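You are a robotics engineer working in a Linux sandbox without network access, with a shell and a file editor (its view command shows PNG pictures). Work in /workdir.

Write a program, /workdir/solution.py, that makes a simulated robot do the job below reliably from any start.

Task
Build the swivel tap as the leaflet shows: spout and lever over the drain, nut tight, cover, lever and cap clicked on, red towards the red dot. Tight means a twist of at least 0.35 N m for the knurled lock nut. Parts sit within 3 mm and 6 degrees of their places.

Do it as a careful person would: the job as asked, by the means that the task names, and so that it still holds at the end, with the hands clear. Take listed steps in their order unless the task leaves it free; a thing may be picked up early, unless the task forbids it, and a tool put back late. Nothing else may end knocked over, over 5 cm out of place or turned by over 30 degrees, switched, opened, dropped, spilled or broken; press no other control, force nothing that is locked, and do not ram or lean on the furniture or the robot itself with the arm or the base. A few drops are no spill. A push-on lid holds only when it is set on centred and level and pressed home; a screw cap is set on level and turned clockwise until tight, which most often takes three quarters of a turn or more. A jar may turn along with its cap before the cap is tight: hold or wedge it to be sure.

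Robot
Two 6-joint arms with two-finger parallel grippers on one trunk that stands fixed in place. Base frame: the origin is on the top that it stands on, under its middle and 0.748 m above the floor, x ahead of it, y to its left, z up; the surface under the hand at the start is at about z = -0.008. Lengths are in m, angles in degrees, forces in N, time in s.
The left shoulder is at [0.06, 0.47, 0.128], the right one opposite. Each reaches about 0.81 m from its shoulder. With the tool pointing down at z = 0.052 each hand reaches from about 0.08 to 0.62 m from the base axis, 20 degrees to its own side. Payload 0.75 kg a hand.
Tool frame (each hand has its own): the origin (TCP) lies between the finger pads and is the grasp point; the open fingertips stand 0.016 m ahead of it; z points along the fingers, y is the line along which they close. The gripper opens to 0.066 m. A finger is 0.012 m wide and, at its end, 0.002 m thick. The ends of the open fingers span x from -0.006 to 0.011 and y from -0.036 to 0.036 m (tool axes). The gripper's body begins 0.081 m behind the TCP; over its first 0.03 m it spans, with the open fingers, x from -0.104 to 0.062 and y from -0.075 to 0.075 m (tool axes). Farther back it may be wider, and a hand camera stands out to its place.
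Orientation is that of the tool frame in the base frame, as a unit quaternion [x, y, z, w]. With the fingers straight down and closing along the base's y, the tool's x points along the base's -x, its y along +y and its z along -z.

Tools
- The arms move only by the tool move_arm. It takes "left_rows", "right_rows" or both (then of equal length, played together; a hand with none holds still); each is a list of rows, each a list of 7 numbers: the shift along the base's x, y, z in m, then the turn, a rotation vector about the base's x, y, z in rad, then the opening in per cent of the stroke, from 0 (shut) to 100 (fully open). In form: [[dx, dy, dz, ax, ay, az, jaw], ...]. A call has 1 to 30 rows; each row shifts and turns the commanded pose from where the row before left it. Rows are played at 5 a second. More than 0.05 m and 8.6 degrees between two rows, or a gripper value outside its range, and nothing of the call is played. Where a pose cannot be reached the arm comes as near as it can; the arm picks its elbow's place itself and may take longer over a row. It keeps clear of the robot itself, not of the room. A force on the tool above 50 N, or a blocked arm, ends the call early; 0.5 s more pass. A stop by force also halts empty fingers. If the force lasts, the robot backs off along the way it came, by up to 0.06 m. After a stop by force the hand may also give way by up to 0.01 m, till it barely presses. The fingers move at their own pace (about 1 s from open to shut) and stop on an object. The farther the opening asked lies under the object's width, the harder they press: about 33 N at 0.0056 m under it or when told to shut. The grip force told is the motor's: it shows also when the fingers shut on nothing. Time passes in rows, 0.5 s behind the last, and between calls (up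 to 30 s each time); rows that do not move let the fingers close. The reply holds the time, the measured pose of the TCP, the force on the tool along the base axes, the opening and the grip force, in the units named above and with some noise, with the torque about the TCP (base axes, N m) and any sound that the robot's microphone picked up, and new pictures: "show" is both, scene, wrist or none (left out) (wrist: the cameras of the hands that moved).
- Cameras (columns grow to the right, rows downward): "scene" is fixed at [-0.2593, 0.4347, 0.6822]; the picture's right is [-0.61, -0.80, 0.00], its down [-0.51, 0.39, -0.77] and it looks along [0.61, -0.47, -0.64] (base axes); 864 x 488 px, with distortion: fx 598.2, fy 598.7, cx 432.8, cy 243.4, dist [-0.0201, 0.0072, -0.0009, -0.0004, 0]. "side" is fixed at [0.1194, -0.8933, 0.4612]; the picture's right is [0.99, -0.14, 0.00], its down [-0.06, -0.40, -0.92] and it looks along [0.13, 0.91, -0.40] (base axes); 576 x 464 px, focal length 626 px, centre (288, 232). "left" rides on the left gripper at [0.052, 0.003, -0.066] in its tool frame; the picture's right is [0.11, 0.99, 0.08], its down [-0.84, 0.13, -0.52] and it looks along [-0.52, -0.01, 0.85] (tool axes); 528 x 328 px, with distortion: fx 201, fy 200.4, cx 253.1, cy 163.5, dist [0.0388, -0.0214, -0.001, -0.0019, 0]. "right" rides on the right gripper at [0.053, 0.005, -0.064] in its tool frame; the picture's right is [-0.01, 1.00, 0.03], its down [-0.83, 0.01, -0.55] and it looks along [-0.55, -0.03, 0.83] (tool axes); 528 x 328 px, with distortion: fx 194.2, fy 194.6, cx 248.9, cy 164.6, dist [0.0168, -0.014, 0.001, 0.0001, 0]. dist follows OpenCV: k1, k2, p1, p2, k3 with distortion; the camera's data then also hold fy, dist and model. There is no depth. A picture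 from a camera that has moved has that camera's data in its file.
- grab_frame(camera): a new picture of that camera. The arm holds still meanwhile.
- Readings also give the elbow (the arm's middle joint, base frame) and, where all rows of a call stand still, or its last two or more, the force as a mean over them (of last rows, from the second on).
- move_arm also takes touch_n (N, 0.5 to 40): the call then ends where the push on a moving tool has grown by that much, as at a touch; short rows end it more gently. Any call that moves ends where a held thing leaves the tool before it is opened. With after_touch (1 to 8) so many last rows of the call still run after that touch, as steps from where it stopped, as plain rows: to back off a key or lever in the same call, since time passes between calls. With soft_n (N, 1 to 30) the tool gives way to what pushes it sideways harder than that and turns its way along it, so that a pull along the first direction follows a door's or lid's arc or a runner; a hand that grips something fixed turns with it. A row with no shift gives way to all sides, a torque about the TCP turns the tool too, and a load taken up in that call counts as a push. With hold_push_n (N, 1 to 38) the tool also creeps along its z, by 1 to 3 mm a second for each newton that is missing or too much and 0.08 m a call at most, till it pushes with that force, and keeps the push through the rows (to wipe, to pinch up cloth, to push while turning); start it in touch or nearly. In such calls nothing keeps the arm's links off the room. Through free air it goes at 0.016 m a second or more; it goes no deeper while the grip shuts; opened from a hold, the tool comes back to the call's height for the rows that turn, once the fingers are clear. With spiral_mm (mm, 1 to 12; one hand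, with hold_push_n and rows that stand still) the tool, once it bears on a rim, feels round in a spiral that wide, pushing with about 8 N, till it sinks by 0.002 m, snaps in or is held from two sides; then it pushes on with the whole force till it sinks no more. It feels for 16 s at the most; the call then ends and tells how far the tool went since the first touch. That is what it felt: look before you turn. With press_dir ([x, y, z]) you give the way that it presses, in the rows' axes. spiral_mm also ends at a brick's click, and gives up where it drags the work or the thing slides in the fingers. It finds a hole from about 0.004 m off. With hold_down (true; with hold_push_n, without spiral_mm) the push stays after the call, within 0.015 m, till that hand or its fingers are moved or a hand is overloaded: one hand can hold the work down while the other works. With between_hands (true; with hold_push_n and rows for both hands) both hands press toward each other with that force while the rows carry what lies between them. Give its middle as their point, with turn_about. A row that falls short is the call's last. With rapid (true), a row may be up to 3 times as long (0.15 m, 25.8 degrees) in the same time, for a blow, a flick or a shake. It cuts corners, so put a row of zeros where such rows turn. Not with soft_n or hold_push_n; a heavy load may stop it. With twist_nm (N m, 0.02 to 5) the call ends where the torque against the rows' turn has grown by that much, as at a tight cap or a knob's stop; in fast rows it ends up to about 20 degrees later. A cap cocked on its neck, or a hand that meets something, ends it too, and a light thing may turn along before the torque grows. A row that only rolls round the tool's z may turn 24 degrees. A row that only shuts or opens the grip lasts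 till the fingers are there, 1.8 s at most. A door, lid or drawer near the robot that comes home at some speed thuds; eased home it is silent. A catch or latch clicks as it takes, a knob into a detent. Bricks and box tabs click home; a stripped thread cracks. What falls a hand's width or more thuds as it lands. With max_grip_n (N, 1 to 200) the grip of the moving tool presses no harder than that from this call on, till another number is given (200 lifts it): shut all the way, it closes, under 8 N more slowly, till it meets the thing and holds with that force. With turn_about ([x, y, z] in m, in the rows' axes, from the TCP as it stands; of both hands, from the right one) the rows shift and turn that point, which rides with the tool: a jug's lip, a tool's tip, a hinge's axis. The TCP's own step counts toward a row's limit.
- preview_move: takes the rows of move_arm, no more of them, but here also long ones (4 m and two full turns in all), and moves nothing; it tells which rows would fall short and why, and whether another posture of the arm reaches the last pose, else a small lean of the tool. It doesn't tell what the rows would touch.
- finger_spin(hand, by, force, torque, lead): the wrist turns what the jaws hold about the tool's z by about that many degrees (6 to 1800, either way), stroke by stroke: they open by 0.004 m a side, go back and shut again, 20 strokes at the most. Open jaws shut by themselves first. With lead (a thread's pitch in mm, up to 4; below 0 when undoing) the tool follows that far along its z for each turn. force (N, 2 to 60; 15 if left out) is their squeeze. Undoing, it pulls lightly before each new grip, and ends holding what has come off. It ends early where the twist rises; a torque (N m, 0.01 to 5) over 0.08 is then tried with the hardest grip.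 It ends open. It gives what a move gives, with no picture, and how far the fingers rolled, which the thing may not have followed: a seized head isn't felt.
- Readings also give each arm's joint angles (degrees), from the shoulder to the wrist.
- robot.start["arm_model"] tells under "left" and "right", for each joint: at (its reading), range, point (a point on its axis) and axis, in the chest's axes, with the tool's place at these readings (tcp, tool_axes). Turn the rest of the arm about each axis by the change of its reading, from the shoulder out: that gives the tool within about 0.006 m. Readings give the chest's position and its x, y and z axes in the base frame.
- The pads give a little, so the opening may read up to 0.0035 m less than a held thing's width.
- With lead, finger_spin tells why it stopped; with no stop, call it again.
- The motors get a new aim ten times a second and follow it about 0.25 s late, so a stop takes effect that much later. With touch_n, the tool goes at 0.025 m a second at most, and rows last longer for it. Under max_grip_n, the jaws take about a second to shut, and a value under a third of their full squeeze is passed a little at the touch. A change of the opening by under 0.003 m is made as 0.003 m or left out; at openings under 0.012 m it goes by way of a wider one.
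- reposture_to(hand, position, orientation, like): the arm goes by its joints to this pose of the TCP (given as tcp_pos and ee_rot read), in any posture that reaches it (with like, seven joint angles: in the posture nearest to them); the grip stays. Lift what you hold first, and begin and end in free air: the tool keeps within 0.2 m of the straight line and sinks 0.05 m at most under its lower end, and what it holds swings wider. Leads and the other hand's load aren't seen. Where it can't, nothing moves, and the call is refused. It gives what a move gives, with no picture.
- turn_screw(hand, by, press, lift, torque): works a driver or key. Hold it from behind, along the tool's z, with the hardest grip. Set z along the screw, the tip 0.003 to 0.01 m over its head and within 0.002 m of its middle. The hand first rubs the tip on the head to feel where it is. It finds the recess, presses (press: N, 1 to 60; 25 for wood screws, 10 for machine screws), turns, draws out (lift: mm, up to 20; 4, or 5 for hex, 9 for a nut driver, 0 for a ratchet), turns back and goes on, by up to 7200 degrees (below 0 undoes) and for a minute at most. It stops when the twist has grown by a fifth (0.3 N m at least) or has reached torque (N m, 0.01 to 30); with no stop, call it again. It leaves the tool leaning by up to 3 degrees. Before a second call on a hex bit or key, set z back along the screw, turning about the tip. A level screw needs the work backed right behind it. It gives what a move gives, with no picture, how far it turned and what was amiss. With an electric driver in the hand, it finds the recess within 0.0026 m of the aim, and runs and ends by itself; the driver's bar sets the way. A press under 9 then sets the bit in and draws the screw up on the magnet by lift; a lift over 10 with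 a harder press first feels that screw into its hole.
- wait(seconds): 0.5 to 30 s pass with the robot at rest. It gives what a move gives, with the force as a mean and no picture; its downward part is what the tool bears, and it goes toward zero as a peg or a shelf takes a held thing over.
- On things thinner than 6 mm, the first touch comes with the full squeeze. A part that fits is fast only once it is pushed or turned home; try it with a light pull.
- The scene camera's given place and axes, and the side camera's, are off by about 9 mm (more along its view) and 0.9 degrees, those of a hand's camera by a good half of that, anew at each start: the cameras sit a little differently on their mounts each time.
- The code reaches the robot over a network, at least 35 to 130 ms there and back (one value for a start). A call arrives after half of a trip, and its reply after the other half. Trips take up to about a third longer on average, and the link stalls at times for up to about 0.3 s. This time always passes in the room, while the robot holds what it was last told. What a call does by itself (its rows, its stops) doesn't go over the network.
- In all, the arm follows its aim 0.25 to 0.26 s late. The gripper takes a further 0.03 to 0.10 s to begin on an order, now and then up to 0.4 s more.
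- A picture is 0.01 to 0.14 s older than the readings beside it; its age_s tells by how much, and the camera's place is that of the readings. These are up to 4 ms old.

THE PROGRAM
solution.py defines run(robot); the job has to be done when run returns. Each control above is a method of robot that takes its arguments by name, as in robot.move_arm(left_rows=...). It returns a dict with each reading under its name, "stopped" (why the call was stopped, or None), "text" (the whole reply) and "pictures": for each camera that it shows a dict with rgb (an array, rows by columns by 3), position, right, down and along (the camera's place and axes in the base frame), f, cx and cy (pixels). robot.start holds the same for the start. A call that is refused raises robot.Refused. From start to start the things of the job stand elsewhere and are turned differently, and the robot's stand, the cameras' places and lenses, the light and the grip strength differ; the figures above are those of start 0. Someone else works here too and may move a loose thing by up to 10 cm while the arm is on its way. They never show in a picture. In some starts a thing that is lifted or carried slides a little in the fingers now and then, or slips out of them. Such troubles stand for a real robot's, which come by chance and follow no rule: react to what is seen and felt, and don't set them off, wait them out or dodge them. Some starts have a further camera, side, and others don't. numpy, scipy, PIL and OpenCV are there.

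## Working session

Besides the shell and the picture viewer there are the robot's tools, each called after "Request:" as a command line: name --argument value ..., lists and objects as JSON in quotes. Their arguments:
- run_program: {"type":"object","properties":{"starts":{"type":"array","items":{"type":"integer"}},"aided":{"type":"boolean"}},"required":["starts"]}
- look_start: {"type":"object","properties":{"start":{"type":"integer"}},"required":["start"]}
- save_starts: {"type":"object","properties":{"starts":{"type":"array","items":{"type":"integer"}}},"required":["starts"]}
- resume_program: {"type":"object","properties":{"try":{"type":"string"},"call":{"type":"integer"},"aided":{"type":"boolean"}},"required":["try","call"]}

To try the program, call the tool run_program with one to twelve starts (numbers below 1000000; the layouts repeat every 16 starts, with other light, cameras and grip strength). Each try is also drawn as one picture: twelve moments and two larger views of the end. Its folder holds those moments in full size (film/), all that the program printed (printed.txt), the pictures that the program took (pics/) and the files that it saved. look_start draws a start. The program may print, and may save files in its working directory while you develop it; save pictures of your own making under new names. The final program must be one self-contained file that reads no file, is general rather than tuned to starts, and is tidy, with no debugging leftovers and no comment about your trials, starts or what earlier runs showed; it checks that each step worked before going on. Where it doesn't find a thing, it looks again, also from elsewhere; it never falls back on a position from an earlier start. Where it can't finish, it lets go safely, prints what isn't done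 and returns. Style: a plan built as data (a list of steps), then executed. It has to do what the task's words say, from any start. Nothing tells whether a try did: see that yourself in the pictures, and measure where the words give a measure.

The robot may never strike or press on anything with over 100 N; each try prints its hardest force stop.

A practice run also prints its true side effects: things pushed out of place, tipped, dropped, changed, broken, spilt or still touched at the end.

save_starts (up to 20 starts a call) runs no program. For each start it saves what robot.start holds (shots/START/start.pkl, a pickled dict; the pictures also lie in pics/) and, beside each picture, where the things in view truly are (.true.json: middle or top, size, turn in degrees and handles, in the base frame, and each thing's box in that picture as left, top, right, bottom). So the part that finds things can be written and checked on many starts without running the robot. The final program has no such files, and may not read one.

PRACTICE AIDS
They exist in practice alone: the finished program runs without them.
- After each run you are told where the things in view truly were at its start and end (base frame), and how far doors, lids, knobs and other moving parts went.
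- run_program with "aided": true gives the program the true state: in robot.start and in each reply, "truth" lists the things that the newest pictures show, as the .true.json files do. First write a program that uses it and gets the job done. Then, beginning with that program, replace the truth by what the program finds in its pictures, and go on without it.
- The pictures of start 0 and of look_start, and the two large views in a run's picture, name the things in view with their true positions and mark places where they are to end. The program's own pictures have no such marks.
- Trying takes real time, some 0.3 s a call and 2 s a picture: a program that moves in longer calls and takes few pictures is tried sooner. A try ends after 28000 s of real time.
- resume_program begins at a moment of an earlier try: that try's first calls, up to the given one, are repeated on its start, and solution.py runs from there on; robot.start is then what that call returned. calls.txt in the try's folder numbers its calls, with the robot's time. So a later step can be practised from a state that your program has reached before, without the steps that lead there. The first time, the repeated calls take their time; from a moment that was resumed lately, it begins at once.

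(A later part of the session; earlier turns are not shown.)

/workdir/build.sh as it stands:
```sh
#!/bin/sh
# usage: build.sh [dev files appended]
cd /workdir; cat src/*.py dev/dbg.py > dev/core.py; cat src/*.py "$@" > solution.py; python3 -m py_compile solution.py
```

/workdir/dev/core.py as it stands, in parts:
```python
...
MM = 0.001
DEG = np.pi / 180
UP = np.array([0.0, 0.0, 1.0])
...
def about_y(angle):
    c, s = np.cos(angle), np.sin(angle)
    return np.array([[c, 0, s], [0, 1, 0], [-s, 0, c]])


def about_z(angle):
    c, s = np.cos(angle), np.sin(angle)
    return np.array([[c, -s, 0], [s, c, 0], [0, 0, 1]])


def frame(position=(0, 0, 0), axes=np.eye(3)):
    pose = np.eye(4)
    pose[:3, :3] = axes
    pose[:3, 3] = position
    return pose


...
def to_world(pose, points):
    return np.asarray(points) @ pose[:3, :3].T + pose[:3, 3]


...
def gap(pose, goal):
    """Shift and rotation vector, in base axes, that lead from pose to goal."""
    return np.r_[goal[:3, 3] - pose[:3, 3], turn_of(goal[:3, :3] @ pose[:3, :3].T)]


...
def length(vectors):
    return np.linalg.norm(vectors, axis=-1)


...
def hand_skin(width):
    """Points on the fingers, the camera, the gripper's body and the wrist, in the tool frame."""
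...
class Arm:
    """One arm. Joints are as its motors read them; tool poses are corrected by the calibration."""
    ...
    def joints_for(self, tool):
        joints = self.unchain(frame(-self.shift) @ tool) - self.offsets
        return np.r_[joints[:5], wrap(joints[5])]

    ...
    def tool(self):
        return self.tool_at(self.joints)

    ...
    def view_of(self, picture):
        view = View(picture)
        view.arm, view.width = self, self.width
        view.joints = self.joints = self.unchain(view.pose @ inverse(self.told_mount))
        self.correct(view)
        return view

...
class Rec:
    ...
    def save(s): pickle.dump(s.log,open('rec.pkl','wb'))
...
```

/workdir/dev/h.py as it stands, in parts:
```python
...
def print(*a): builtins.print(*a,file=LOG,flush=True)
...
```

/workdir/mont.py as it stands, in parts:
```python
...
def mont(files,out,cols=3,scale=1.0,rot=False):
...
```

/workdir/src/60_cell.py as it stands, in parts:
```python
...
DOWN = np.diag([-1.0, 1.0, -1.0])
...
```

Request:
run_program --starts '[101,106,110,112,114]'

```text
start 101: the program ran to its end; ended at 1143 s after 582 calls; force stops 0; side effects: none; picture: runs/039_start101/film.png
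truly, at the start (base frame, m): slide ring middle [0.152, 0.122, -0.005], turned 60.0 degrees; chrome spout middle [0.262, 0.389, 0.011], turned -34.0 degrees; slide ring middle [0.383, 0.17, -0.005], turned 20.0 degrees; tap cartridge middle [0.379, -0.092, 0.02], turned 33.0 degrees; knurled lock nut middle [0.261, -0.361, -0.001], turned 80.0 degrees; dome cover middle [0.225, -0.127, 0.003], turned -137.0 degrees; tap lever middle [0.35, -0.177, 0.005], turned 75.0 degrees; index cap middle [0.517, -0.189, -0.004], turned -154.0 degrees; leaflet middle [0.64, 0.067, 0.12], turned -89.0 degrees
truly, at the end (base frame, m): slide ring middle [0.367, 0.019, 0.083], turned 61.0 degrees; chrome spout middle [0.316, 0.017, 0.06], turned -88.0 degrees; slide ring middle [0.367, 0.019, 0.038], turned 83.0 degrees; tap cartridge middle [0.365, 0.019, 0.098], turned -88.0 degrees; knurled lock nut middle [0.367, 0.019, 0.098], turned -74.0 degrees; dome cover middle [0.367, 0.019, 0.099], turned 120.0 degrees; tap lever middle [0.337, 0.017, 0.126], turned -87.0 degrees; index cap middle [0.367, 0.019, 0.139], turned -87.0 degrees; plumbing toolbox lid middle [0.622, 0.501, 0.148], turned to -0.0 degrees (shut 0.0, open 105.0); plumbing toolbox middle [0.623, 0.501, 0.049], turned -100.0 degrees
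truly, parts that move: plumbing toolbox lid turns from 0 (shut) to 105 (open) degrees: -0 at the start, -0 to -0 on the way, -0 at the end
Done: find the plate and the parts.
Done: slide the first ring onto the body.
Done: slide the spout on, over the drain.
Done: slide the second ring on.
Done: set the cartridge in, its lug in the notch.
Done: set the lock nut on its thread.
Done: tighten the lock nut.
Done: swing the spout over the drain.
Done: set the cover on.
Done: click the cover home.
Done: set the lever on, over the drain.
Done: click the lever home.
Done: set the cap on, red towards the red dot.
Done: click the cap home.
Done: take the hands clear.

start 106: the program ran to its end; ended at 1079 s after 544 calls; force stops 0; side effects: none; picture: runs/039_start106/film.png
truly, at the start (base frame, m): slide ring middle [0.186, 0.22, -0.005], turned 97.0 degrees; chrome spout middle [0.416, 0.19, 0.01], turned -88.0 degrees; slide ring middle [0.348, 0.388, -0.005], turned -43.0 degrees; tap cartridge middle [0.106, -0.229, 0.02], turned 123.0 degrees; knurled lock nut middle [0.298, -0.164, -0.001], turned 41.0 degrees; dome cover middle [0.289, -0.239, 0.003], turned 167.0 degrees; tap lever middle [0.388, -0.297, 0.005], turned 77.0 degrees; index cap middle [0.2, -0.189, -0.004], turned -71.0 degrees; leaflet middle [0.594, -0.092, 0.126], turned -100.0 degrees; plumbing toolbox lid middle [0.668, 0.424, 0.151], turned to -0.0 degrees (shut 0.0, open 105.0); plumbing toolbox middle [0.669, 0.424, 0.051], turned -91.0 degrees
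truly, at the end (base frame, m): 
truly, parts that move: plumbing toolbox lid turns from 0 (shut) to 105 (open) degrees: -0 at the start, -0 to -0 on the way, -0 at the end
Done: find the plate and the parts.
Done: slide the first ring onto the body.
Done: slide the spout on, over the drain.
Done: slide the second ring on.
Done: set the cartridge in, its lug in the notch.
Done: set the lock nut on its thread.
Done: tighten the lock nut.
Done: swing the spout over the drain.
Done: set the cover on.
Done: click the cover home.
Done: set the lever on, over the drain.
Done: click the lever home.
Done: set the cap on, red towards the red dot.
Done: click the cap home.
Done: take the hands clear.

start 110: the program ran to its end; ended at 1160 s after 600 calls; force stops 0; side effects: none; picture: runs/039_start110/film.png
truly, at the start (base frame, m): slide ring middle [0.271, 0.302, 0.001], turned 94.0 degrees; chrome spout middle [0.218, 0.174, 0.017], turned 82.0 degrees; slide ring middle [0.136, 0.056, 0.001], turned -43.0 degrees; tap cartridge middle [0.261, -0.322, 0.027], turned 85.0 degrees; knurled lock nut middle [0.209, -0.283, 0.004], turned 178.0 degrees; dome cover middle [0.194, -0.17, 0.009], turned 54.0 degrees; tap lever middle [0.347, -0.206, 0.011], turned -50.0 degrees; index cap middle [0.286, -0.355, 0.001], turned 126.0 degrees; leaflet middle [0.572, -0.017, 0.137], turned -87.0 degrees; plumbing toolbox lid middle [0.519, 0.441, 0.167], turned to -0.0 degrees (shut 0.0, open 105.0)
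truly, at the end (base frame, m): slide ring middle [0.317, -0.047, 0.047], turned -172.0 degrees; chrome spout middle [0.262, -0.054, 0.071], turned -83.0 degrees; slide ring middle [0.317, -0.047, 0.096], turned 26.0 degrees; tap cartridge middle [0.315, -0.048, 0.112], turned -84.0 degrees; knurled lock nut middle [0.317, -0.048, 0.113], turned -126.0 degrees; dome cover middle [0.317, -0.048, 0.113], turned -45.0 degrees; tap lever middle [0.285, -0.051, 0.143], turned -84.0 degrees; index cap middle [0.317, -0.048, 0.157], turned -84.0 degrees; plumbing toolbox lid middle [0.519, 0.441, 0.167], turned to -0.0 degrees (shut 0.0, open 105.0); plumbing toolbox middle [0.52, 0.441, 0.059], turned -92.0 degrees
truly, parts that move: plumbing toolbox lid turns from 0 (shut) to 105 (open) degrees: -0 at the start, -0 to -0 on the way, -0 at the end
Done: find the plate and the parts.
Done: slide the first ring onto the body.
Done: slide the spout on, over the drain.
Done: slide the second ring on.
Done: set the cartridge in, its lug in the notch.
Done: set the lock nut on its thread.
Done: tighten the lock nut.
Done: swing the spout over the drain.
Done: set the cover on.
Done: click the cover home.
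Done: set the lever on, over the drain.
Done: click the lever home.
Trouble with the step 'set the cap on, red towards the red dot': the cap is not where it was seen.
Done: set the cap on, red towards the red dot.
Done: click the cap home.
Done: take the hands clear.

start 112: the program ran to its end; ended at 1132 s after 432 calls; force stops 0; side effects: none; picture: runs/039_start112/film.png
truly, at the start (base frame, m): slide ring middle [0.326, 0.245, -0.004], turned 76.0 degrees; chrome spout middle [0.47, 0.144, 0.013], turned -174.0 degrees; slide ring middle [0.191, 0.221, -0.004], turned 60.0 degrees; tap cartridge middle [0.197, -0.017, 0.024], turned 19.0 degrees; knurled lock nut middle [0.23, -0.279, 0.0], turned -34.0 degrees; dome cover middle [0.325, -0.37, 0.005], turned 65.0 degrees; tap lever middle [0.403, -0.095, 0.007], turned -150.0 degrees; index cap middle [0.371, -0.249, -0.003], turned -52.0 degrees; leaflet middle [0.64, 0.093, 0.131], turned -81.0 degrees
truly, at the end (base frame, m): slide ring middle [0.326, 0.245, -0.004], turned 76.0 degrees; chrome spout middle [0.501, 0.151, 0.016], turned 104.0 degrees; slide ring middle [0.385, 0.062, 0.044], turned -99.0 degrees; tap cartridge middle [0.197, -0.017, 0.024], turned 19.0 degrees; knurled lock nut middle [0.23, -0.279, 0.0], turned -34.0 degrees; dome cover middle [0.325, -0.37, 0.005], turned 65.0 degrees; tap lever middle [0.403, -0.095, 0.007], turned -150.0 degrees; index cap middle [0.371, -0.249, -0.003], turned -52.0 degrees; plumbing toolbox lid middle [0.58, 0.573, 0.155], turned to -0.0 degrees (shut 0.0, open 105.0); plumbing toolbox middle [0.581, 0.573, 0.052], turned -78.0 degrees
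truly, parts that move: plumbing toolbox lid turns from 0 (shut) to 105 (open) degrees: -0 at the start, -0 to -0 on the way, -0 at the end
Done: find the plate and the parts.
Done: slide the first ring onto the body.
Trouble with the step 'slide the spout on, over the drain': stopped in row 5 (left hand): the held thing left the tool; the commanded pose is now the measured one.
Trouble with the step 'slide the spout on, over the drain': the spout is not to be seen upright on the table.
Trouble with the step 'slide the spout on, over the drain': the spout is not to be seen upright on the table.
Trouble with the step 'slide the spout on, over the drain': the spout is not to be seen upright on the table.
Trouble with the step 'slide the spout on, over the drain': the spout is not to be seen upright on the table.
Trouble with the step 'slide the spout on, over the drain': the spout is not to be seen upright on the table.
Not done: slide the spout on, over the drain; slide the second ring on; set the cartridge in, its lug in the notch; set the lock nut on its thread; tighten the lock nut; swing the spout over the drain; set the cover on; click the cover home; set the lever on, over the drain; click the lever home; set the cap on, red towards the red dot; click the cap home

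start 114: the program ran to its end; ended at 1193 s after 627 calls; force stops 0; side effects: none; picture: runs/039_start114/film.png
truly, at the start (base frame, m): slide ring middle [0.333, 0.157, -0.005], turned -50.0 degrees; chrome spout middle [0.425, 0.273, 0.01], turned 180.0 degrees; slide ring middle [0.112, 0.246, -0.005], turned 78.0 degrees; tap cartridge middle [0.407, -0.126, 0.02], turned -31.0 degrees; knurled lock nut middle [0.265, -0.295, -0.002], turned -82.0 degrees; dome cover middle [0.116, -0.216, 0.003], turned 13.0 degrees; tap lever middle [0.272, -0.116, 0.005], turned 155.0 degrees; index cap middle [0.237, -0.415, -0.004], turned -105.0 degrees; leaflet middle [0.601, -0.066, 0.121], turned -95.0 degrees
truly, at the end (base frame, m): slide ring middle [0.351, -0.021, 0.038], turned -139.0 degrees; chrome spout middle [0.3, -0.011, 0.061], turned -102.0 degrees; slide ring middle [0.35, -0.021, 0.085], turned -142.0 degrees; tap cartridge middle [0.349, -0.021, 0.1], turned -101.0 degrees; knurled lock nut middle [0.351, -0.022, 0.101], turned -11.0 degrees; dome cover middle [0.351, -0.022, 0.101], turned 166.0 degrees; tap lever middle [0.321, -0.015, 0.129], turned -103.0 degrees; index cap middle [0.237, -0.415, -0.004], turned -105.0 degrees; duct tape middle [0.489, -0.56, 0.014], turned -136.0 degrees; plumbing toolbox lid middle [0.683, 0.385, 0.166], turned to -0.0 degrees (shut 0.0, open 105.0)
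truly, parts that move: plumbing toolbox lid turns from 0 (shut) to 105 (open) degrees: -0 at the start, -0 to -0 on the way, -0 at the end
Done: find the plate and the parts.
Done: slide the first ring onto the body.
Done: slide the spout on, over the drain.
Done: slide the second ring on.
Done: set the cartridge in, its lug in the notch.
Done: set the lock nut on its thread.
Done: tighten the lock nut.
Done: swing the spout over the drain.
Done: set the cover on.
Done: click the cover home.
Trouble with the step 'set the lever on, over the drain': the lever is not where it was seen.
Trouble with the step 'set the lever on, over the drain': the lever is not where it was seen.
Done: set the lever on, over the drain.
Done: click the lever home.
Trouble with the step 'set the cap on, red towards the red dot': the right arm would meet the robot itself.
Trouble with the step 'set the cap on, red towards the red dot': the right arm would meet the robot itself.
Trouble with the step 'set the cap on, red towards the red dot': the right arm would meet the robot itself.
Trouble with the step 'set the cap on, red towards the red dot': the right arm would meet the robot itself.
Trouble with the step 'set the cap on, red towards the red dot': the right arm would meet the robot itself.
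Trouble with the step 'set the cap on, red towards the red dot': the right arm would meet the robot itself.
Not done: set the cap on, red towards the red dot; click the cap home
```

View /workdir/runs/039_start112/film.png

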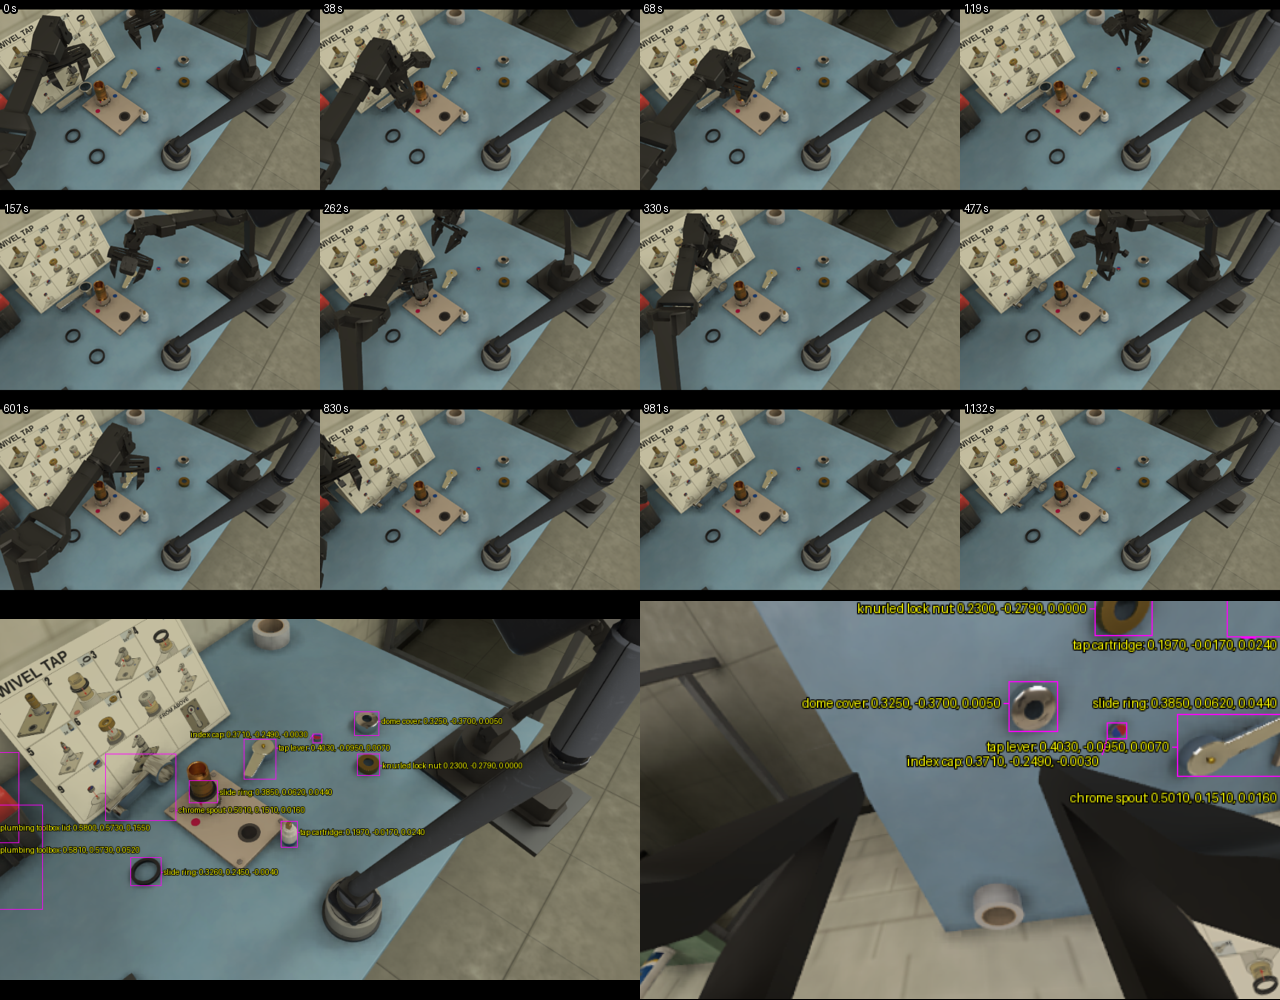

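```bash
cd /workdir && ls runs/039_start114 runs/039_start114/film; tail -32 runs/039_start114/calls.txt | cut -c1-220; ls runs/039_start112/pics | grep png | sed -n 36,60p | tr '\n' ' '
```

```text
runs/039_start114:
calls.txt
film
film.png
pics
printed.txt
solution.py

runs/039_start114/film:
00_0s.png
01_37s.png
02_71s.png
03_124s.png
04_221s.png
05_280s.png
06_394s.png
07_490s.png
08_686s.png
09_944s.png
10_1049s.png
11_1193s.png
596 1138.6 s move_arm
597 1139.8 s move_arm
598 1140.7 s move_arm
599 1142.1 s move_arm
600 1143.0 s move_arm
601 1144.4 s move_arm
602 1145.8 s move_arm
603 1147.1 s move_arm
604 1152.1 s move_arm
605 1155.5 s move_arm
606 1155.6 s grab_frame
607 1157.2 s move_arm
608 1157.2 s grab_frame
609 1158.4 s move_arm
610 1159.8 s move_arm
611 1160.8 s move_arm
612 1162.1 s move_arm
613 1163.5 s move_arm
614 1164.8 s move_arm
615 1169.8 s move_arm
616 1173.2 s move_arm
617 1173.3 s grab_frame
618 1174.9 s move_arm
619 1174.9 s grab_frame
620 1175.9 s move_arm
621 1177.3 s move_arm
622 1178.2 s move_arm
623 1179.6 s move_arm
624 1180.9 s move_arm
625 1182.3 s move_arm
626 1187.2 s move_arm
627 1192.8 s move_arm
091_left.png 100_left.png 106_left.png 107_right.png 133_left.png 134_right.png 137_left.png 138_right.png 146_left.png 148_left.png 154_left.png 166_left.png 168_left.png 170_left.png 174_left.png 176_left.png 178_left.png 180_left.png 183_left.png 185_left.png 188_right.png 191_right.png 193_right.png 195_right.png 197_right.png 
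```

```bash
cd /workdir && cat mont.py 2>/dev/null || cat dev/mont.py; P=runs/039_start112/pics; python3 - <<'EOF'
from PIL import Image
P='/workdir/runs/039_start112/pics/'
n=['146_left','148_left','154_left','166_left','168_left','170_left']
im=Image.new('RGB',(528*3,328*2))
for i,k in enumerate(n): im.paste(Image.open(P+k+'.png'),(i%3*528,i//3*328))
im.save('/workdir/pics/m.png')
EOF
sed -n 144,166p runs/039_start112/calls.txt | tr '\n' ';'
```

```text
import sys, cv2, numpy as np
def mont(files,out,cols=3,scale=1.0,rot=False):
    ims=[cv2.imread(f) if isinstance(f,str) else f for f in files]
    if rot: ims=[cv2.rotate(i,cv2.ROTATE_180) for i in ims]
    ims=[cv2.resize(i,None,fx=scale,fy=scale,interpolation=cv2.INTER_CUBIC if scale>1 else cv2.INTER_AREA) for i in ims]
    for f,i in zip(files,ims):
        if isinstance(f,str): cv2.putText(i,f.split('/')[-1][:-4],(3,12),0,0.45,(0,255,255),1)
    h=max(i.shape[0] for i in ims); w=max(i.shape[1] for i in ims)
    rows=(len(ims)+cols-1)//cols
    M=np.zeros((rows*h,cols*w,3),np.uint8)
    for k,i in enumerate(ims): M[k//cols*h:k//cols*h+i.shape[0],k%cols*w:k%cols*w+i.shape[1]]=i
    cv2.imwrite(out,M)
if __name__=='__main__':
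    mont(sys.argv[4:],'/workdir/pics/m.png',int(sys.argv[1]),float(sys.argv[2]),sys.argv[3]=='r')
144 354.0 s grab_frame;145 360.2 s move_arm;146 360.3 s grab_frame;147 363.1 s move_arm;148 363.2 s grab_frame;149 368.1 s move_arm;150 368.2 s grab_frame;151 374.0 s move_arm;152 374.1 s grab_frame;153 379.9 s move_arm;154 380.0 s grab_frame;155 384.8 s move_arm;156 389.6 s move_arm;157 389.7 s grab_frame;158 395.9 s move_arm;159 396.0 s grab_frame;160 398.9 s move_arm;161 399.0 s grab_frame;162 403.8 s move_arm;163 403.9 s grab_frame;164 409.7 s move_arm;165 409.8 s grab_frame;166 415.6 s move_arm;
```

View /workdir/pics/m.png

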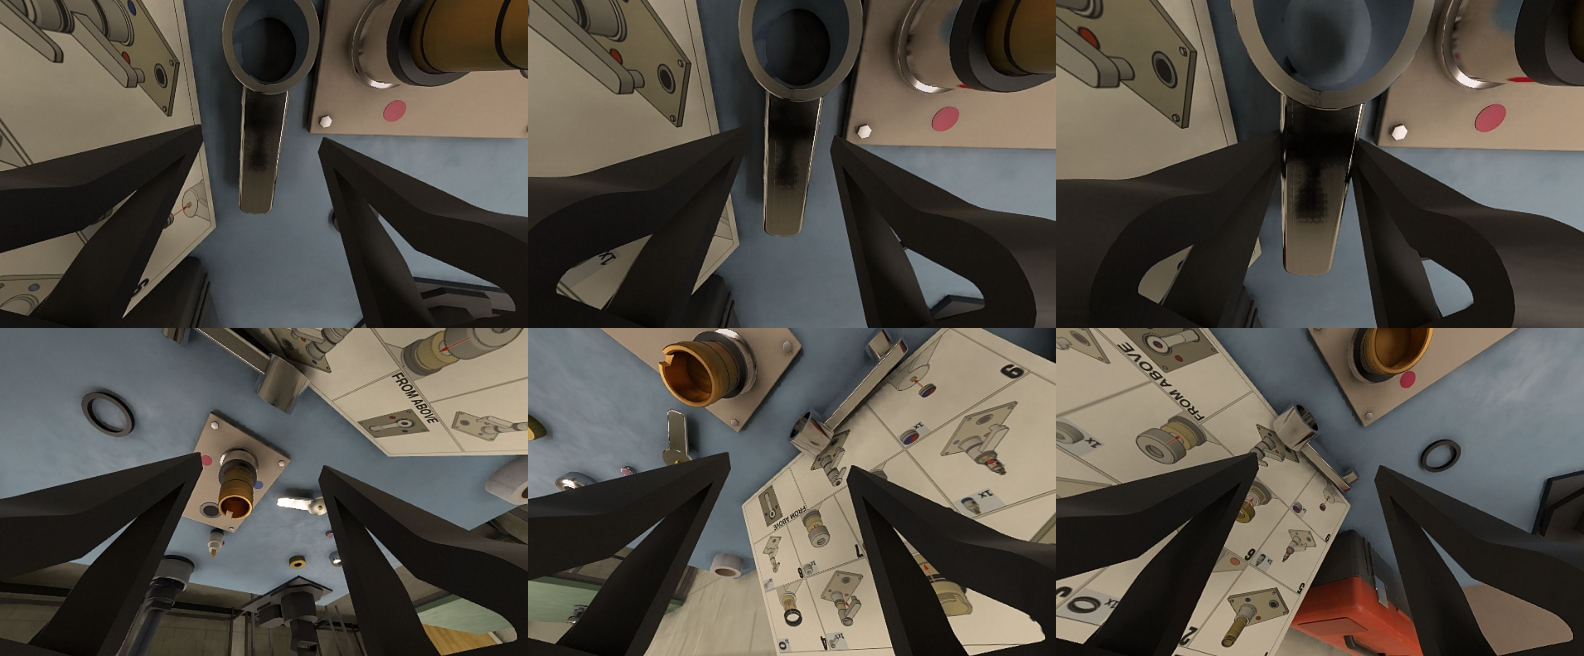

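```bash
cd /workdir && ./build.sh dev/dbg.py dev/h.py && cat dev/off.py && cd dev && python3 - <<'EOF'
from core import *
import json,glob
fs=sorted(glob.glob('../runs/039_start114/pics/*right.json'))[-3:]
st=pickle.load(open('../shots/2/start.pkl','rb'))
class R: start=st
a=Arm(R,'right'); print(a.shoulder)
for f in fs:
    d=json.load(open(f)); d['rgb']=np.zeros((10,10,3)); v=a.view_of(d); print(f[-15:],a.joints/DEG,a.tool[:3,3],a.tool[:3,0],a.tool[:3,2])
EOF
```

```text
import sys,pickle,glob,json,numpy as np,cv2
sys.path.insert(0,'/workdir'); sys.path.insert(0,'/workdir/dev')
from mont import mont
from scipy.spatial.transform import Rotation as Rot
np.set_printoptions(precision=4,suppress=True,linewidth=200)
def pics(run):
    f=glob.glob(f'/workdir/runs/{run}*/log.pkl')[0]
    return [e[1] for e in pickle.load(open(f,'rb')) if e[0]=='pic']
def bgr(p): return np.ascontiguousarray(p['rgb'][:,:,::-1])
def KD(p): return np.array([[p['f'],0,p['cx']],[0,p.get('fy',p['f']),p['cy']],[0,0,1]]),np.array(p.get('dist',np.zeros(5)),float)
def pose(p): return np.array([p['right'],p['down'],p['along']]).T,np.array(p['position'])
class End(Exception): pass
class Replay:
    class Refused(Exception): pass
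    def __init__(s,run): s.log=pickle.load(open(glob.glob(f'/workdir/runs/{run}/rec.pkl')[0],'rb')); s.start=s.log[0][2]; s.i=0
    def __getattr__(s,n):
        def f(**k):
            s.i+=1
            if s.i>=len(s.log) or s.log[s.i][0]!=n: raise End(f'diverged at {s.i}')
            return s.log[s.i][2]
        return f
def closeups(run):
    from core import View
    pp,unit,o=pickle.load(open(f'/workdir/runs/{run}/close.pkl','rb')); out=[]
    for n,P,d in o:
        v=View.__new__(View); vars(v).update(d); out.append((n,P,v))
    return pp,unit,out
def crop(v,p,rad,things=(),size=300,others=(),gam=0.8):
    c=v.project(np.array(p)); r=rad*v.focal[0]/((np.array(p)-v.eye)@v.pose[:3,2]); k=size/(2*r)
    M=np.array([[k,0,size/2-k*c[0]],[0,k,size/2-k*c[1]]])
    if v.arm is not None: M=np.array([[-k,0,size/2+k*c[0]],[0,-k,size/2+k*c[1]]])
    im=cv2.warpAffine((255*(v.rgb[:,:,::-1]/255)**gam).astype(np.uint8),M,(size,size),flags=cv2.INTER_CUBIC)
    for t,col in zip(things,[(0,255,0),(0,255,255),(255,0,255),(255,255,0)]*5):
        for u in v.outline(t,[o for o in others if o is not t])[1]@M[:,:2].T+M[:,2]: cv2.circle(im,tuple(int(x) for x in u*16),12,col,-1,cv2.LINE_AA,4)
    return im
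def load_cp(path):
    import core
    core.REC=None
    return core._U(open(path,'rb')).load()
def rec(run): return pickle.load(open(f'/workdir/runs/{run}/rec.pkl','rb'))
def view_at(cell,log,i):
    n,k,r=log[i]; name=k.get('camera') or list(r['pictures'])[0]
    import core
    if name in('scene','side'): return core.View(r['pictures'][name])
    a=cell.arms[name=='right']; j=i
    while f'{name}_width' not in log[j][2]: j-=1
    a.take_in(log[j][2]); return a.view_of(r['pictures'][name])
[ 0.0601 -0.4699  0.1279]
/658_right.json [ 14.7827 -12.6681 148.6707   4.2762  44.4998  95.8058] [ 0.2505 -0.4089  0.0184] [-0.1025  0.9934  0.0505] [-0.0205  0.0487 -0.9986]
/668_right.json [ 15.0215 -16.6316 146.028    3.7474  51.2823  96.6181] [ 0.2519 -0.4079  0.0426] [-0.1047  0.9933  0.0487] [-0.0236  0.0465 -0.9986]
/670_right.json [ 14.3361 -12.2573 148.5565   4.6611  44.3438  95.8955] [ 0.2514 -0.4093  0.0174] [-0.088   0.9946  0.0545] [-0.0233  0.0527 -0.9983]
```

```bash
cd /workdir && python3 - <<'EOF'
import pickle
st=pickle.load(open('shots/2/start.pkl','rb'))
print(st.keys()); print(st['arm_model']['right'])
EOF
cat shots/2/pics/*scene.true.json | head -c 900
```

```text
dict_keys(['stopped', 'text', 'time_s', 'left_tcp_pos', 'left_ee_rot', 'left_wrist_force', 'left_wrist_torque', 'left_width', 'left_finger_force', 'left_joint angles', 'left_elbow', 'right_tcp_pos', 'right_ee_rot', 'right_wrist_force', 'right_wrist_torque', 'right_width', 'right_finger_force', 'right_joint angles', 'right_elbow', 'chest position', 'chest axes', 'pictures', 'arm_model'])
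{'at': [50.26, 6.77, 0.0, 77.68, 0.05, 96.77, 49.75], 'range': [[-175.0, 175.0], [-104.0, 70.0], [0.0, 0.0], [2.0, 178.0], [-175.0, 175.0], [-105.0, 126.0], [-175.0, 175.0]], 'point': [[0.06, -0.47, -0.048], [0.06, -0.47, 0.0], [0.06, -0.47, 0.0], [0.1204, -0.3973, 0.2909], [0.2477, -0.2443, 0.3103], [0.3113, -0.1678, 0.32], [0.3098, -0.1694, 0.2152]], 'axis': [[0.0, 0.0, 1.0], [-0.7689, 0.6394, 0.0], [0.0, 0.0, 0.0], [-0.7689, 0.6394, 0.0], [0.6364, 0.7653, 0.0968], [-0.769, 0.6393, 0.0009], [-0.0142, -0.0157, -0.9998]], 'slides': [False, False, False, False, False, False, False], 'tcp': [0.3085, -0.1709, 0.1203], 'tool_axes': [[-0.9999, -0.008, 0.0136], [-0.0082, 0.9998, -0.0156], [-0.0134, -0.0157, -0.9998]]}
{"time_s": 0.0, "things": [{"name": "slide ring", "centre": [0.333, 0.157, -0.005], "size": [0.052, 0.052, 0.008], "yaw": -50.0, "tilt": 0, "foot_top_z": [-0.009, -0.001], "box": [460, 181, 487, 202]}, {"name": "chrome spout", "centre": [0.425, 0.273, 0.01], "size": [0.052, 0.157, 0.039], "yaw": 180.0, "tilt": 0, "foot_top_z": [-0.009, 0.03], "box": [446, 109, 503, 165]}, {"name": "slide ring", "centre": [0.112, 0.246, -0.005], "size": [0.052, 0.052, 0.008], "yaw": 78.0, "tilt": 0, "foot_top_z": [-0.009, -0.001], "box": [337, 201, 365, 225]}, {"name": "tap cartridge", "centre": [0.407, -0.126, 0.02], "size": [0.029, 0.032, 0.058], "yaw": -31.0, "tilt": 0, "foot_top_z": [-0.009, 0.049], "box": [599, 244, 621, 274]}, {"name": "knurled lock nut", "centre": [0.265, -0.295, -0.002], "size": [0.045, 0.044, 0.014], "yaw": -82.0, "tilt": 0, "foot_top_z": [-0.009, 0.006], "box": [611, 365, 644, 3
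```

```bash
cd /workdir && cat > dev/x2.py <<'EOF'
def run(robot):
    a=Arm(robot,'right'); out=[]
    for b,z,lean_,roll in itertools.product((0,45,90),(0.008,0.05),(-20,0,20),(0,45,90,135,168)):
        B=about_z(b*DEG); ax=B@about_y(-lean_*DEG)@about_z(roll*DEG)@DOWN
        P=[frame(a.shoulder*[1,1,0]+B[:,0]*r+UP*z,ax) for r in np.arange(0.29,0.1,-0.007)]
        P=[a.tool]+P
        rows=[[*map(float,gap(p,q)),50.] for p,q in zip(P,P[1:])]
        t=robot.preview_move(right_rows=rows)['text']; out.append((b,z,lean_,roll,P[1:],t))
    pickle.dump(out,open('pv.pkl','wb')); print(out[7][-1][:700])
EOF
./build.sh dev/dbg.py dev/x2.py
```

```text
(no output)
```

Request:
run_program --starts '[2]' --aided true

```text
start 2: the program ran to its end; ended at 10 s after 90 calls; force stops 0; side effects: none; picture: runs/040_start2/film.png
truly, at the start (base frame, m): slide ring middle [0.333, 0.157, -0.005], turned -50.0 degrees; chrome spout middle [0.425, 0.273, 0.01], turned 180.0 degrees; slide ring middle [0.112, 0.246, -0.005], turned 78.0 degrees; tap cartridge middle [0.407, -0.126, 0.02], turned -31.0 degrees; knurled lock nut middle [0.265, -0.295, -0.002], turned -82.0 degrees; dome cover middle [0.116, -0.216, 0.003], turned 13.0 degrees; tap lever middle [0.272, -0.116, 0.005], turned 155.0 degrees; index cap middle [0.237, -0.415, -0.004], turned -105.0 degrees; leaflet middle [0.601, -0.066, 0.121], turned -95.0 degrees
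truly, at the end (base frame, m): slide ring middle [0.333, 0.157, -0.005], turned -50.0 degrees; chrome spout middle [0.425, 0.273, 0.01], turned 180.0 degrees; slide ring middle [0.112, 0.246, -0.005], turned 78.0 degrees; tap cartridge middle [0.407, -0.126, 0.02], turned -31.0 degrees; knurled lock nut middle [0.265, -0.295, -0.002], turned -82.0 degrees; dome cover middle [0.116, -0.216, 0.003], turned 13.0 degrees; tap lever middle [0.272, -0.116, 0.005], turned 155.0 degrees; index cap middle [0.237, -0.415, -0.004], turned -105.0 degrees; leaflet middle [0.601, -0.066, 0.121], turned -95.0 degrees
right hand would fall short: row 19, 20, 21, 22, 23, 24, 25, 26, 27, 28 (row 19: the arm would meet the robot's body; short by 0.007 m and 0.0 degrees; no clear posture reaches the last pose from here)
```

```bash
cd /workdir/dev && python3 - <<'EOF'
from core import *
import re
st=pickle.load(open('../shots/2/start.pkl','rb'))
class R: start=st
a=Arm(R,'right'); sk=hand_skin(0.033); o={}
for b,z,l,roll,P,t in pickle.load(open('../runs/040_start2/pv.pkl','rb')):
    m=re.search(r'\(row (\d+): ([^;]*)',t)
    if not m: s='none'
    else:
        p=P[int(m[1])-1]; pts=to_world(p,sk); d=length((pts-a.shoulder)[:,:2]); i=d.argmin()
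        s='r%.0f %s j3=%.0f skin%.0f@%.0f'%(length((p[:3,3]-a.shoulder)[:2])/MM,'B' if 'body' in m[2] else m[2][:9],a.joints_for(p)[2]/DEG,d[i]/MM,pts[i,2]/MM)
    o.setdefault((b,z,l),[]).append(s)
for k,v in o.items(): print(k,' | '.join(v))
EOF
```

```text
(0, 0.008, -20) r115 B j3=154 skin65@88 | r143 B j3=148 skin80@117 | r143 B j3=148 skin100@110 | r143 B j3=148 skin56@127 | r122 B j3=152 skin49@121
(0, 0.008, 0) r157 B j3=158 skin82@88 | r164 B j3=156 skin68@104 | r164 B j3=156 skin89@104 | r164 B j3=156 skin43@104 | r157 B j3=158 skin50@104
(0, 0.008, 20) r192 B j3=164 skin72@219 | r192 B j3=164 skin69@65 | r206 B j3=162 skin83@218 | r213 B j3=161 skin65@55 | r241 B j3=156 skin106@60
(0, 0.05, -20) r122 B j3=149 skin72@130 | r143 B j3=145 skin80@159 | r143 B j3=145 skin100@152 | r143 B j3=145 skin56@169 | r122 B j3=149 skin49@163
(0, 0.05, 0) r122 B j3=158 skin48@130 | r150 B j3=154 skin54@146 | r157 B j3=153 skin82@146 | r157 B j3=153 skin37@146 | r129 B j3=157 skin22@146
(0, 0.05, 20) r136 B j3=167 skin21@261 | r178 B j3=162 skin55@107 | r178 B j3=162 skin55@260 | r178 B j3=162 skin33@97 | r178 B j3=162 skin44@103
(45, 0.008, -20) r115 B j3=154 skin65@88 | r143 B j3=148 skin80@117 | r150 B j3=147 skin107@110 | r143 B j3=148 skin56@127 | r290 joint 6 a j3=117 skin214@123
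(45, 0.008, 0) r129 B j3=162 skin54@88 | r164 B j3=156 skin68@104 | r171 B j3=155 skin96@104 | r171 B j3=155 skin49@104 | r290 joint 6 a j3=132 skin180@104
(45, 0.008, 20) r199 B j3=163 skin79@219 | r185 B j3=166 skin62@65 | r213 B j3=161 skin90@218 | r199 B j3=163 skin51@55 | r290 joint 6 a j3=146 skin154@59
(45, 0.05, -20) r122 B j3=149 skin72@130 | r143 B j3=145 skin80@159 | r150 B j3=144 skin107@152 | r143 B j3=145 skin56@169 | r290 joint 6 a j3=115 skin214@165
(45, 0.05, 0) r122 B j3=158 skin48@130 | r150 B j3=154 skin54@146 | r164 B j3=152 skin89@146 | r157 B j3=153 skin37@146 | r290 joint 6 a j3=129 skin180@146
(45, 0.05, 20) r136 B j3=167 skin21@261 | r178 B j3=162 skin55@107 | r178 B j3=162 skin55@260 | r178 B j3=162 skin33@97 | r290 joint 6 a j3=143 skin154@101
(90, 0.008, -20) r115 B j3=154 skin65@88 | r150 B j3=147 skin87@117 | r143 B j3=148 skin100@110 | r290 joint 6 a j3=117 skin200@127 | r290 joint 6 a j3=117 skin214@123
(90, 0.008, 0) r157 B j3=158 skin82@88 | r164 B j3=156 skin68@104 | r178 B j3=154 skin103@104 | r290 joint 6 a j3=132 skin165@104 | r290 joint 6 a j3=132 skin180@104
(90, 0.008, 20) r192 B j3=164 skin72@219 | r199 B j3=163 skin76@65 | r206 B j3=162 skin83@218 | r290 joint 6 a j3=146 skin140@55 | r290 joint 6 a j3=146 skin154@59
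(90, 0.05, -20) r115 B j3=150 skin65@130 | r143 B j3=145 skin80@159 | r143 B j3=145 skin100@152 | r290 joint 6 a j3=115 skin200@169 | r290 joint 6 a j3=115 skin214@165
(90, 0.05, 0) r122 B j3=158 skin48@130 | r157 B j3=153 skin61@146 | r157 B j3=153 skin82@146 | r290 joint 6 a j3=129 skin165@146 | r290 joint 6 a j3=129 skin180@146
(90, 0.05, 20) r136 B j3=167 skin21@261 | r178 B j3=162 skin55@107 | r178 B j3=162 skin55@260 | r290 joint 6 a j3=143 skin140@97 | r290 joint 6 a j3=143 skin154@101
```

```bash
cd /workdir && cat > dev/x2.py <<'EOF'
def run(robot):
    import re
    a=Arm(robot,'right')
    for b,roll in itertools.product((14,60,100),(0,96)):
        o=[]
        for r in (.18,.19,.2,.21,.22,.24,.28,.4):
            B=about_z(b*DEG); ax=B@DOWN@about_z(roll*DEG)
            Z=np.arange(0.02,-0.03,-0.002); P=[a.tool]+[frame(a.shoulder*[1,1,0]+B[:,0]*r+UP*z,ax) for z in Z]
            t=robot.preview_move(right_rows=[[*map(float,gap(p,q)),52.] for p,q in zip(P,P[1:])])['text']
            m=re.search(r'\(row (\d+): ([^;]*)',t); o.append(f"{r}:{Z[int(m[1])-1]*1000:.0f}{m[2][-4:]}" if m else f'{r}:-')
        print(b,roll,*o)
EOF
./build.sh dev/dbg.py dev/x2.py; python3 - <<'EOF'
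import sys; sys.path.insert(0,'/workdir')
from mont import mont
P='/workdir/runs/039_start114/'
mont([P+'pics/668_right.png',P+'pics/670_right.png'],'/workdir/pics/m.png',2)
EOF
```

```text
(no output)
```

Request:
run_program --starts '[114]' --aided true

```text
start 114: the program ran to its end; ended at 3 s after 48 calls; force stops 0; side effects: none; picture: runs/041_start114/film.png
truly, at the start (base frame, m): slide ring middle [0.333, 0.157, -0.005], turned -50.0 degrees; chrome spout middle [0.425, 0.273, 0.01], turned 180.0 degrees; slide ring middle [0.112, 0.246, -0.005], turned 78.0 degrees; tap cartridge middle [0.407, -0.126, 0.02], turned -31.0 degrees; knurled lock nut middle [0.265, -0.295, -0.002], turned -82.0 degrees; dome cover middle [0.116, -0.216, 0.003], turned 13.0 degrees; tap lever middle [0.272, -0.116, 0.005], turned 155.0 degrees; index cap middle [0.237, -0.415, -0.004], turned -105.0 degrees; leaflet middle [0.601, -0.066, 0.121], turned -95.0 degrees
truly, at the end (base frame, m): slide ring middle [0.333, 0.157, -0.005], turned -50.0 degrees; chrome spout middle [0.425, 0.273, 0.01], turned 180.0 degrees; slide ring middle [0.112, 0.246, -0.005], turned 78.0 degrees; tap cartridge middle [0.407, -0.126, 0.02], turned -31.0 degrees; knurled lock nut middle [0.265, -0.295, -0.002], turned -82.0 degrees; dome cover middle [0.116, -0.216, 0.003], turned 13.0 degrees; tap lever middle [0.272, -0.116, 0.005], turned 155.0 degrees; index cap middle [0.237, -0.415, -0.004], turned -105.0 degrees; leaflet middle [0.601, -0.066, 0.121], turned -95.0 degrees
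14 0 0.18:- 0.19:- 0.2:- 0.21:- 0.22:- 0.24:- 0.28:- 0.4:-
14 96 0.18:0body 0.19:-8body 0.2:- 0.21:- 0.22:- 0.24:- 0.28:- 0.4:-
60 0 0.18:- 0.19:- 0.2:- 0.21:- 0.22:- 0.24:- 0.28:- 0.4:-
60 96 0.18:0body 0.19:-10body 0.2:- 0.21:- 0.22:- 0.24:- 0.28:- 0.4:-
100 0 0.18:- 0.19:- 0.2:- 0.21:- 0.22:- 0.24:- 0.28:- 0.4:20body
100 96 0.18:6body 0.19:-2body 0.2:- 0.21:- 0.22:- 0.24:- 0.28:- 0.4:20body
```

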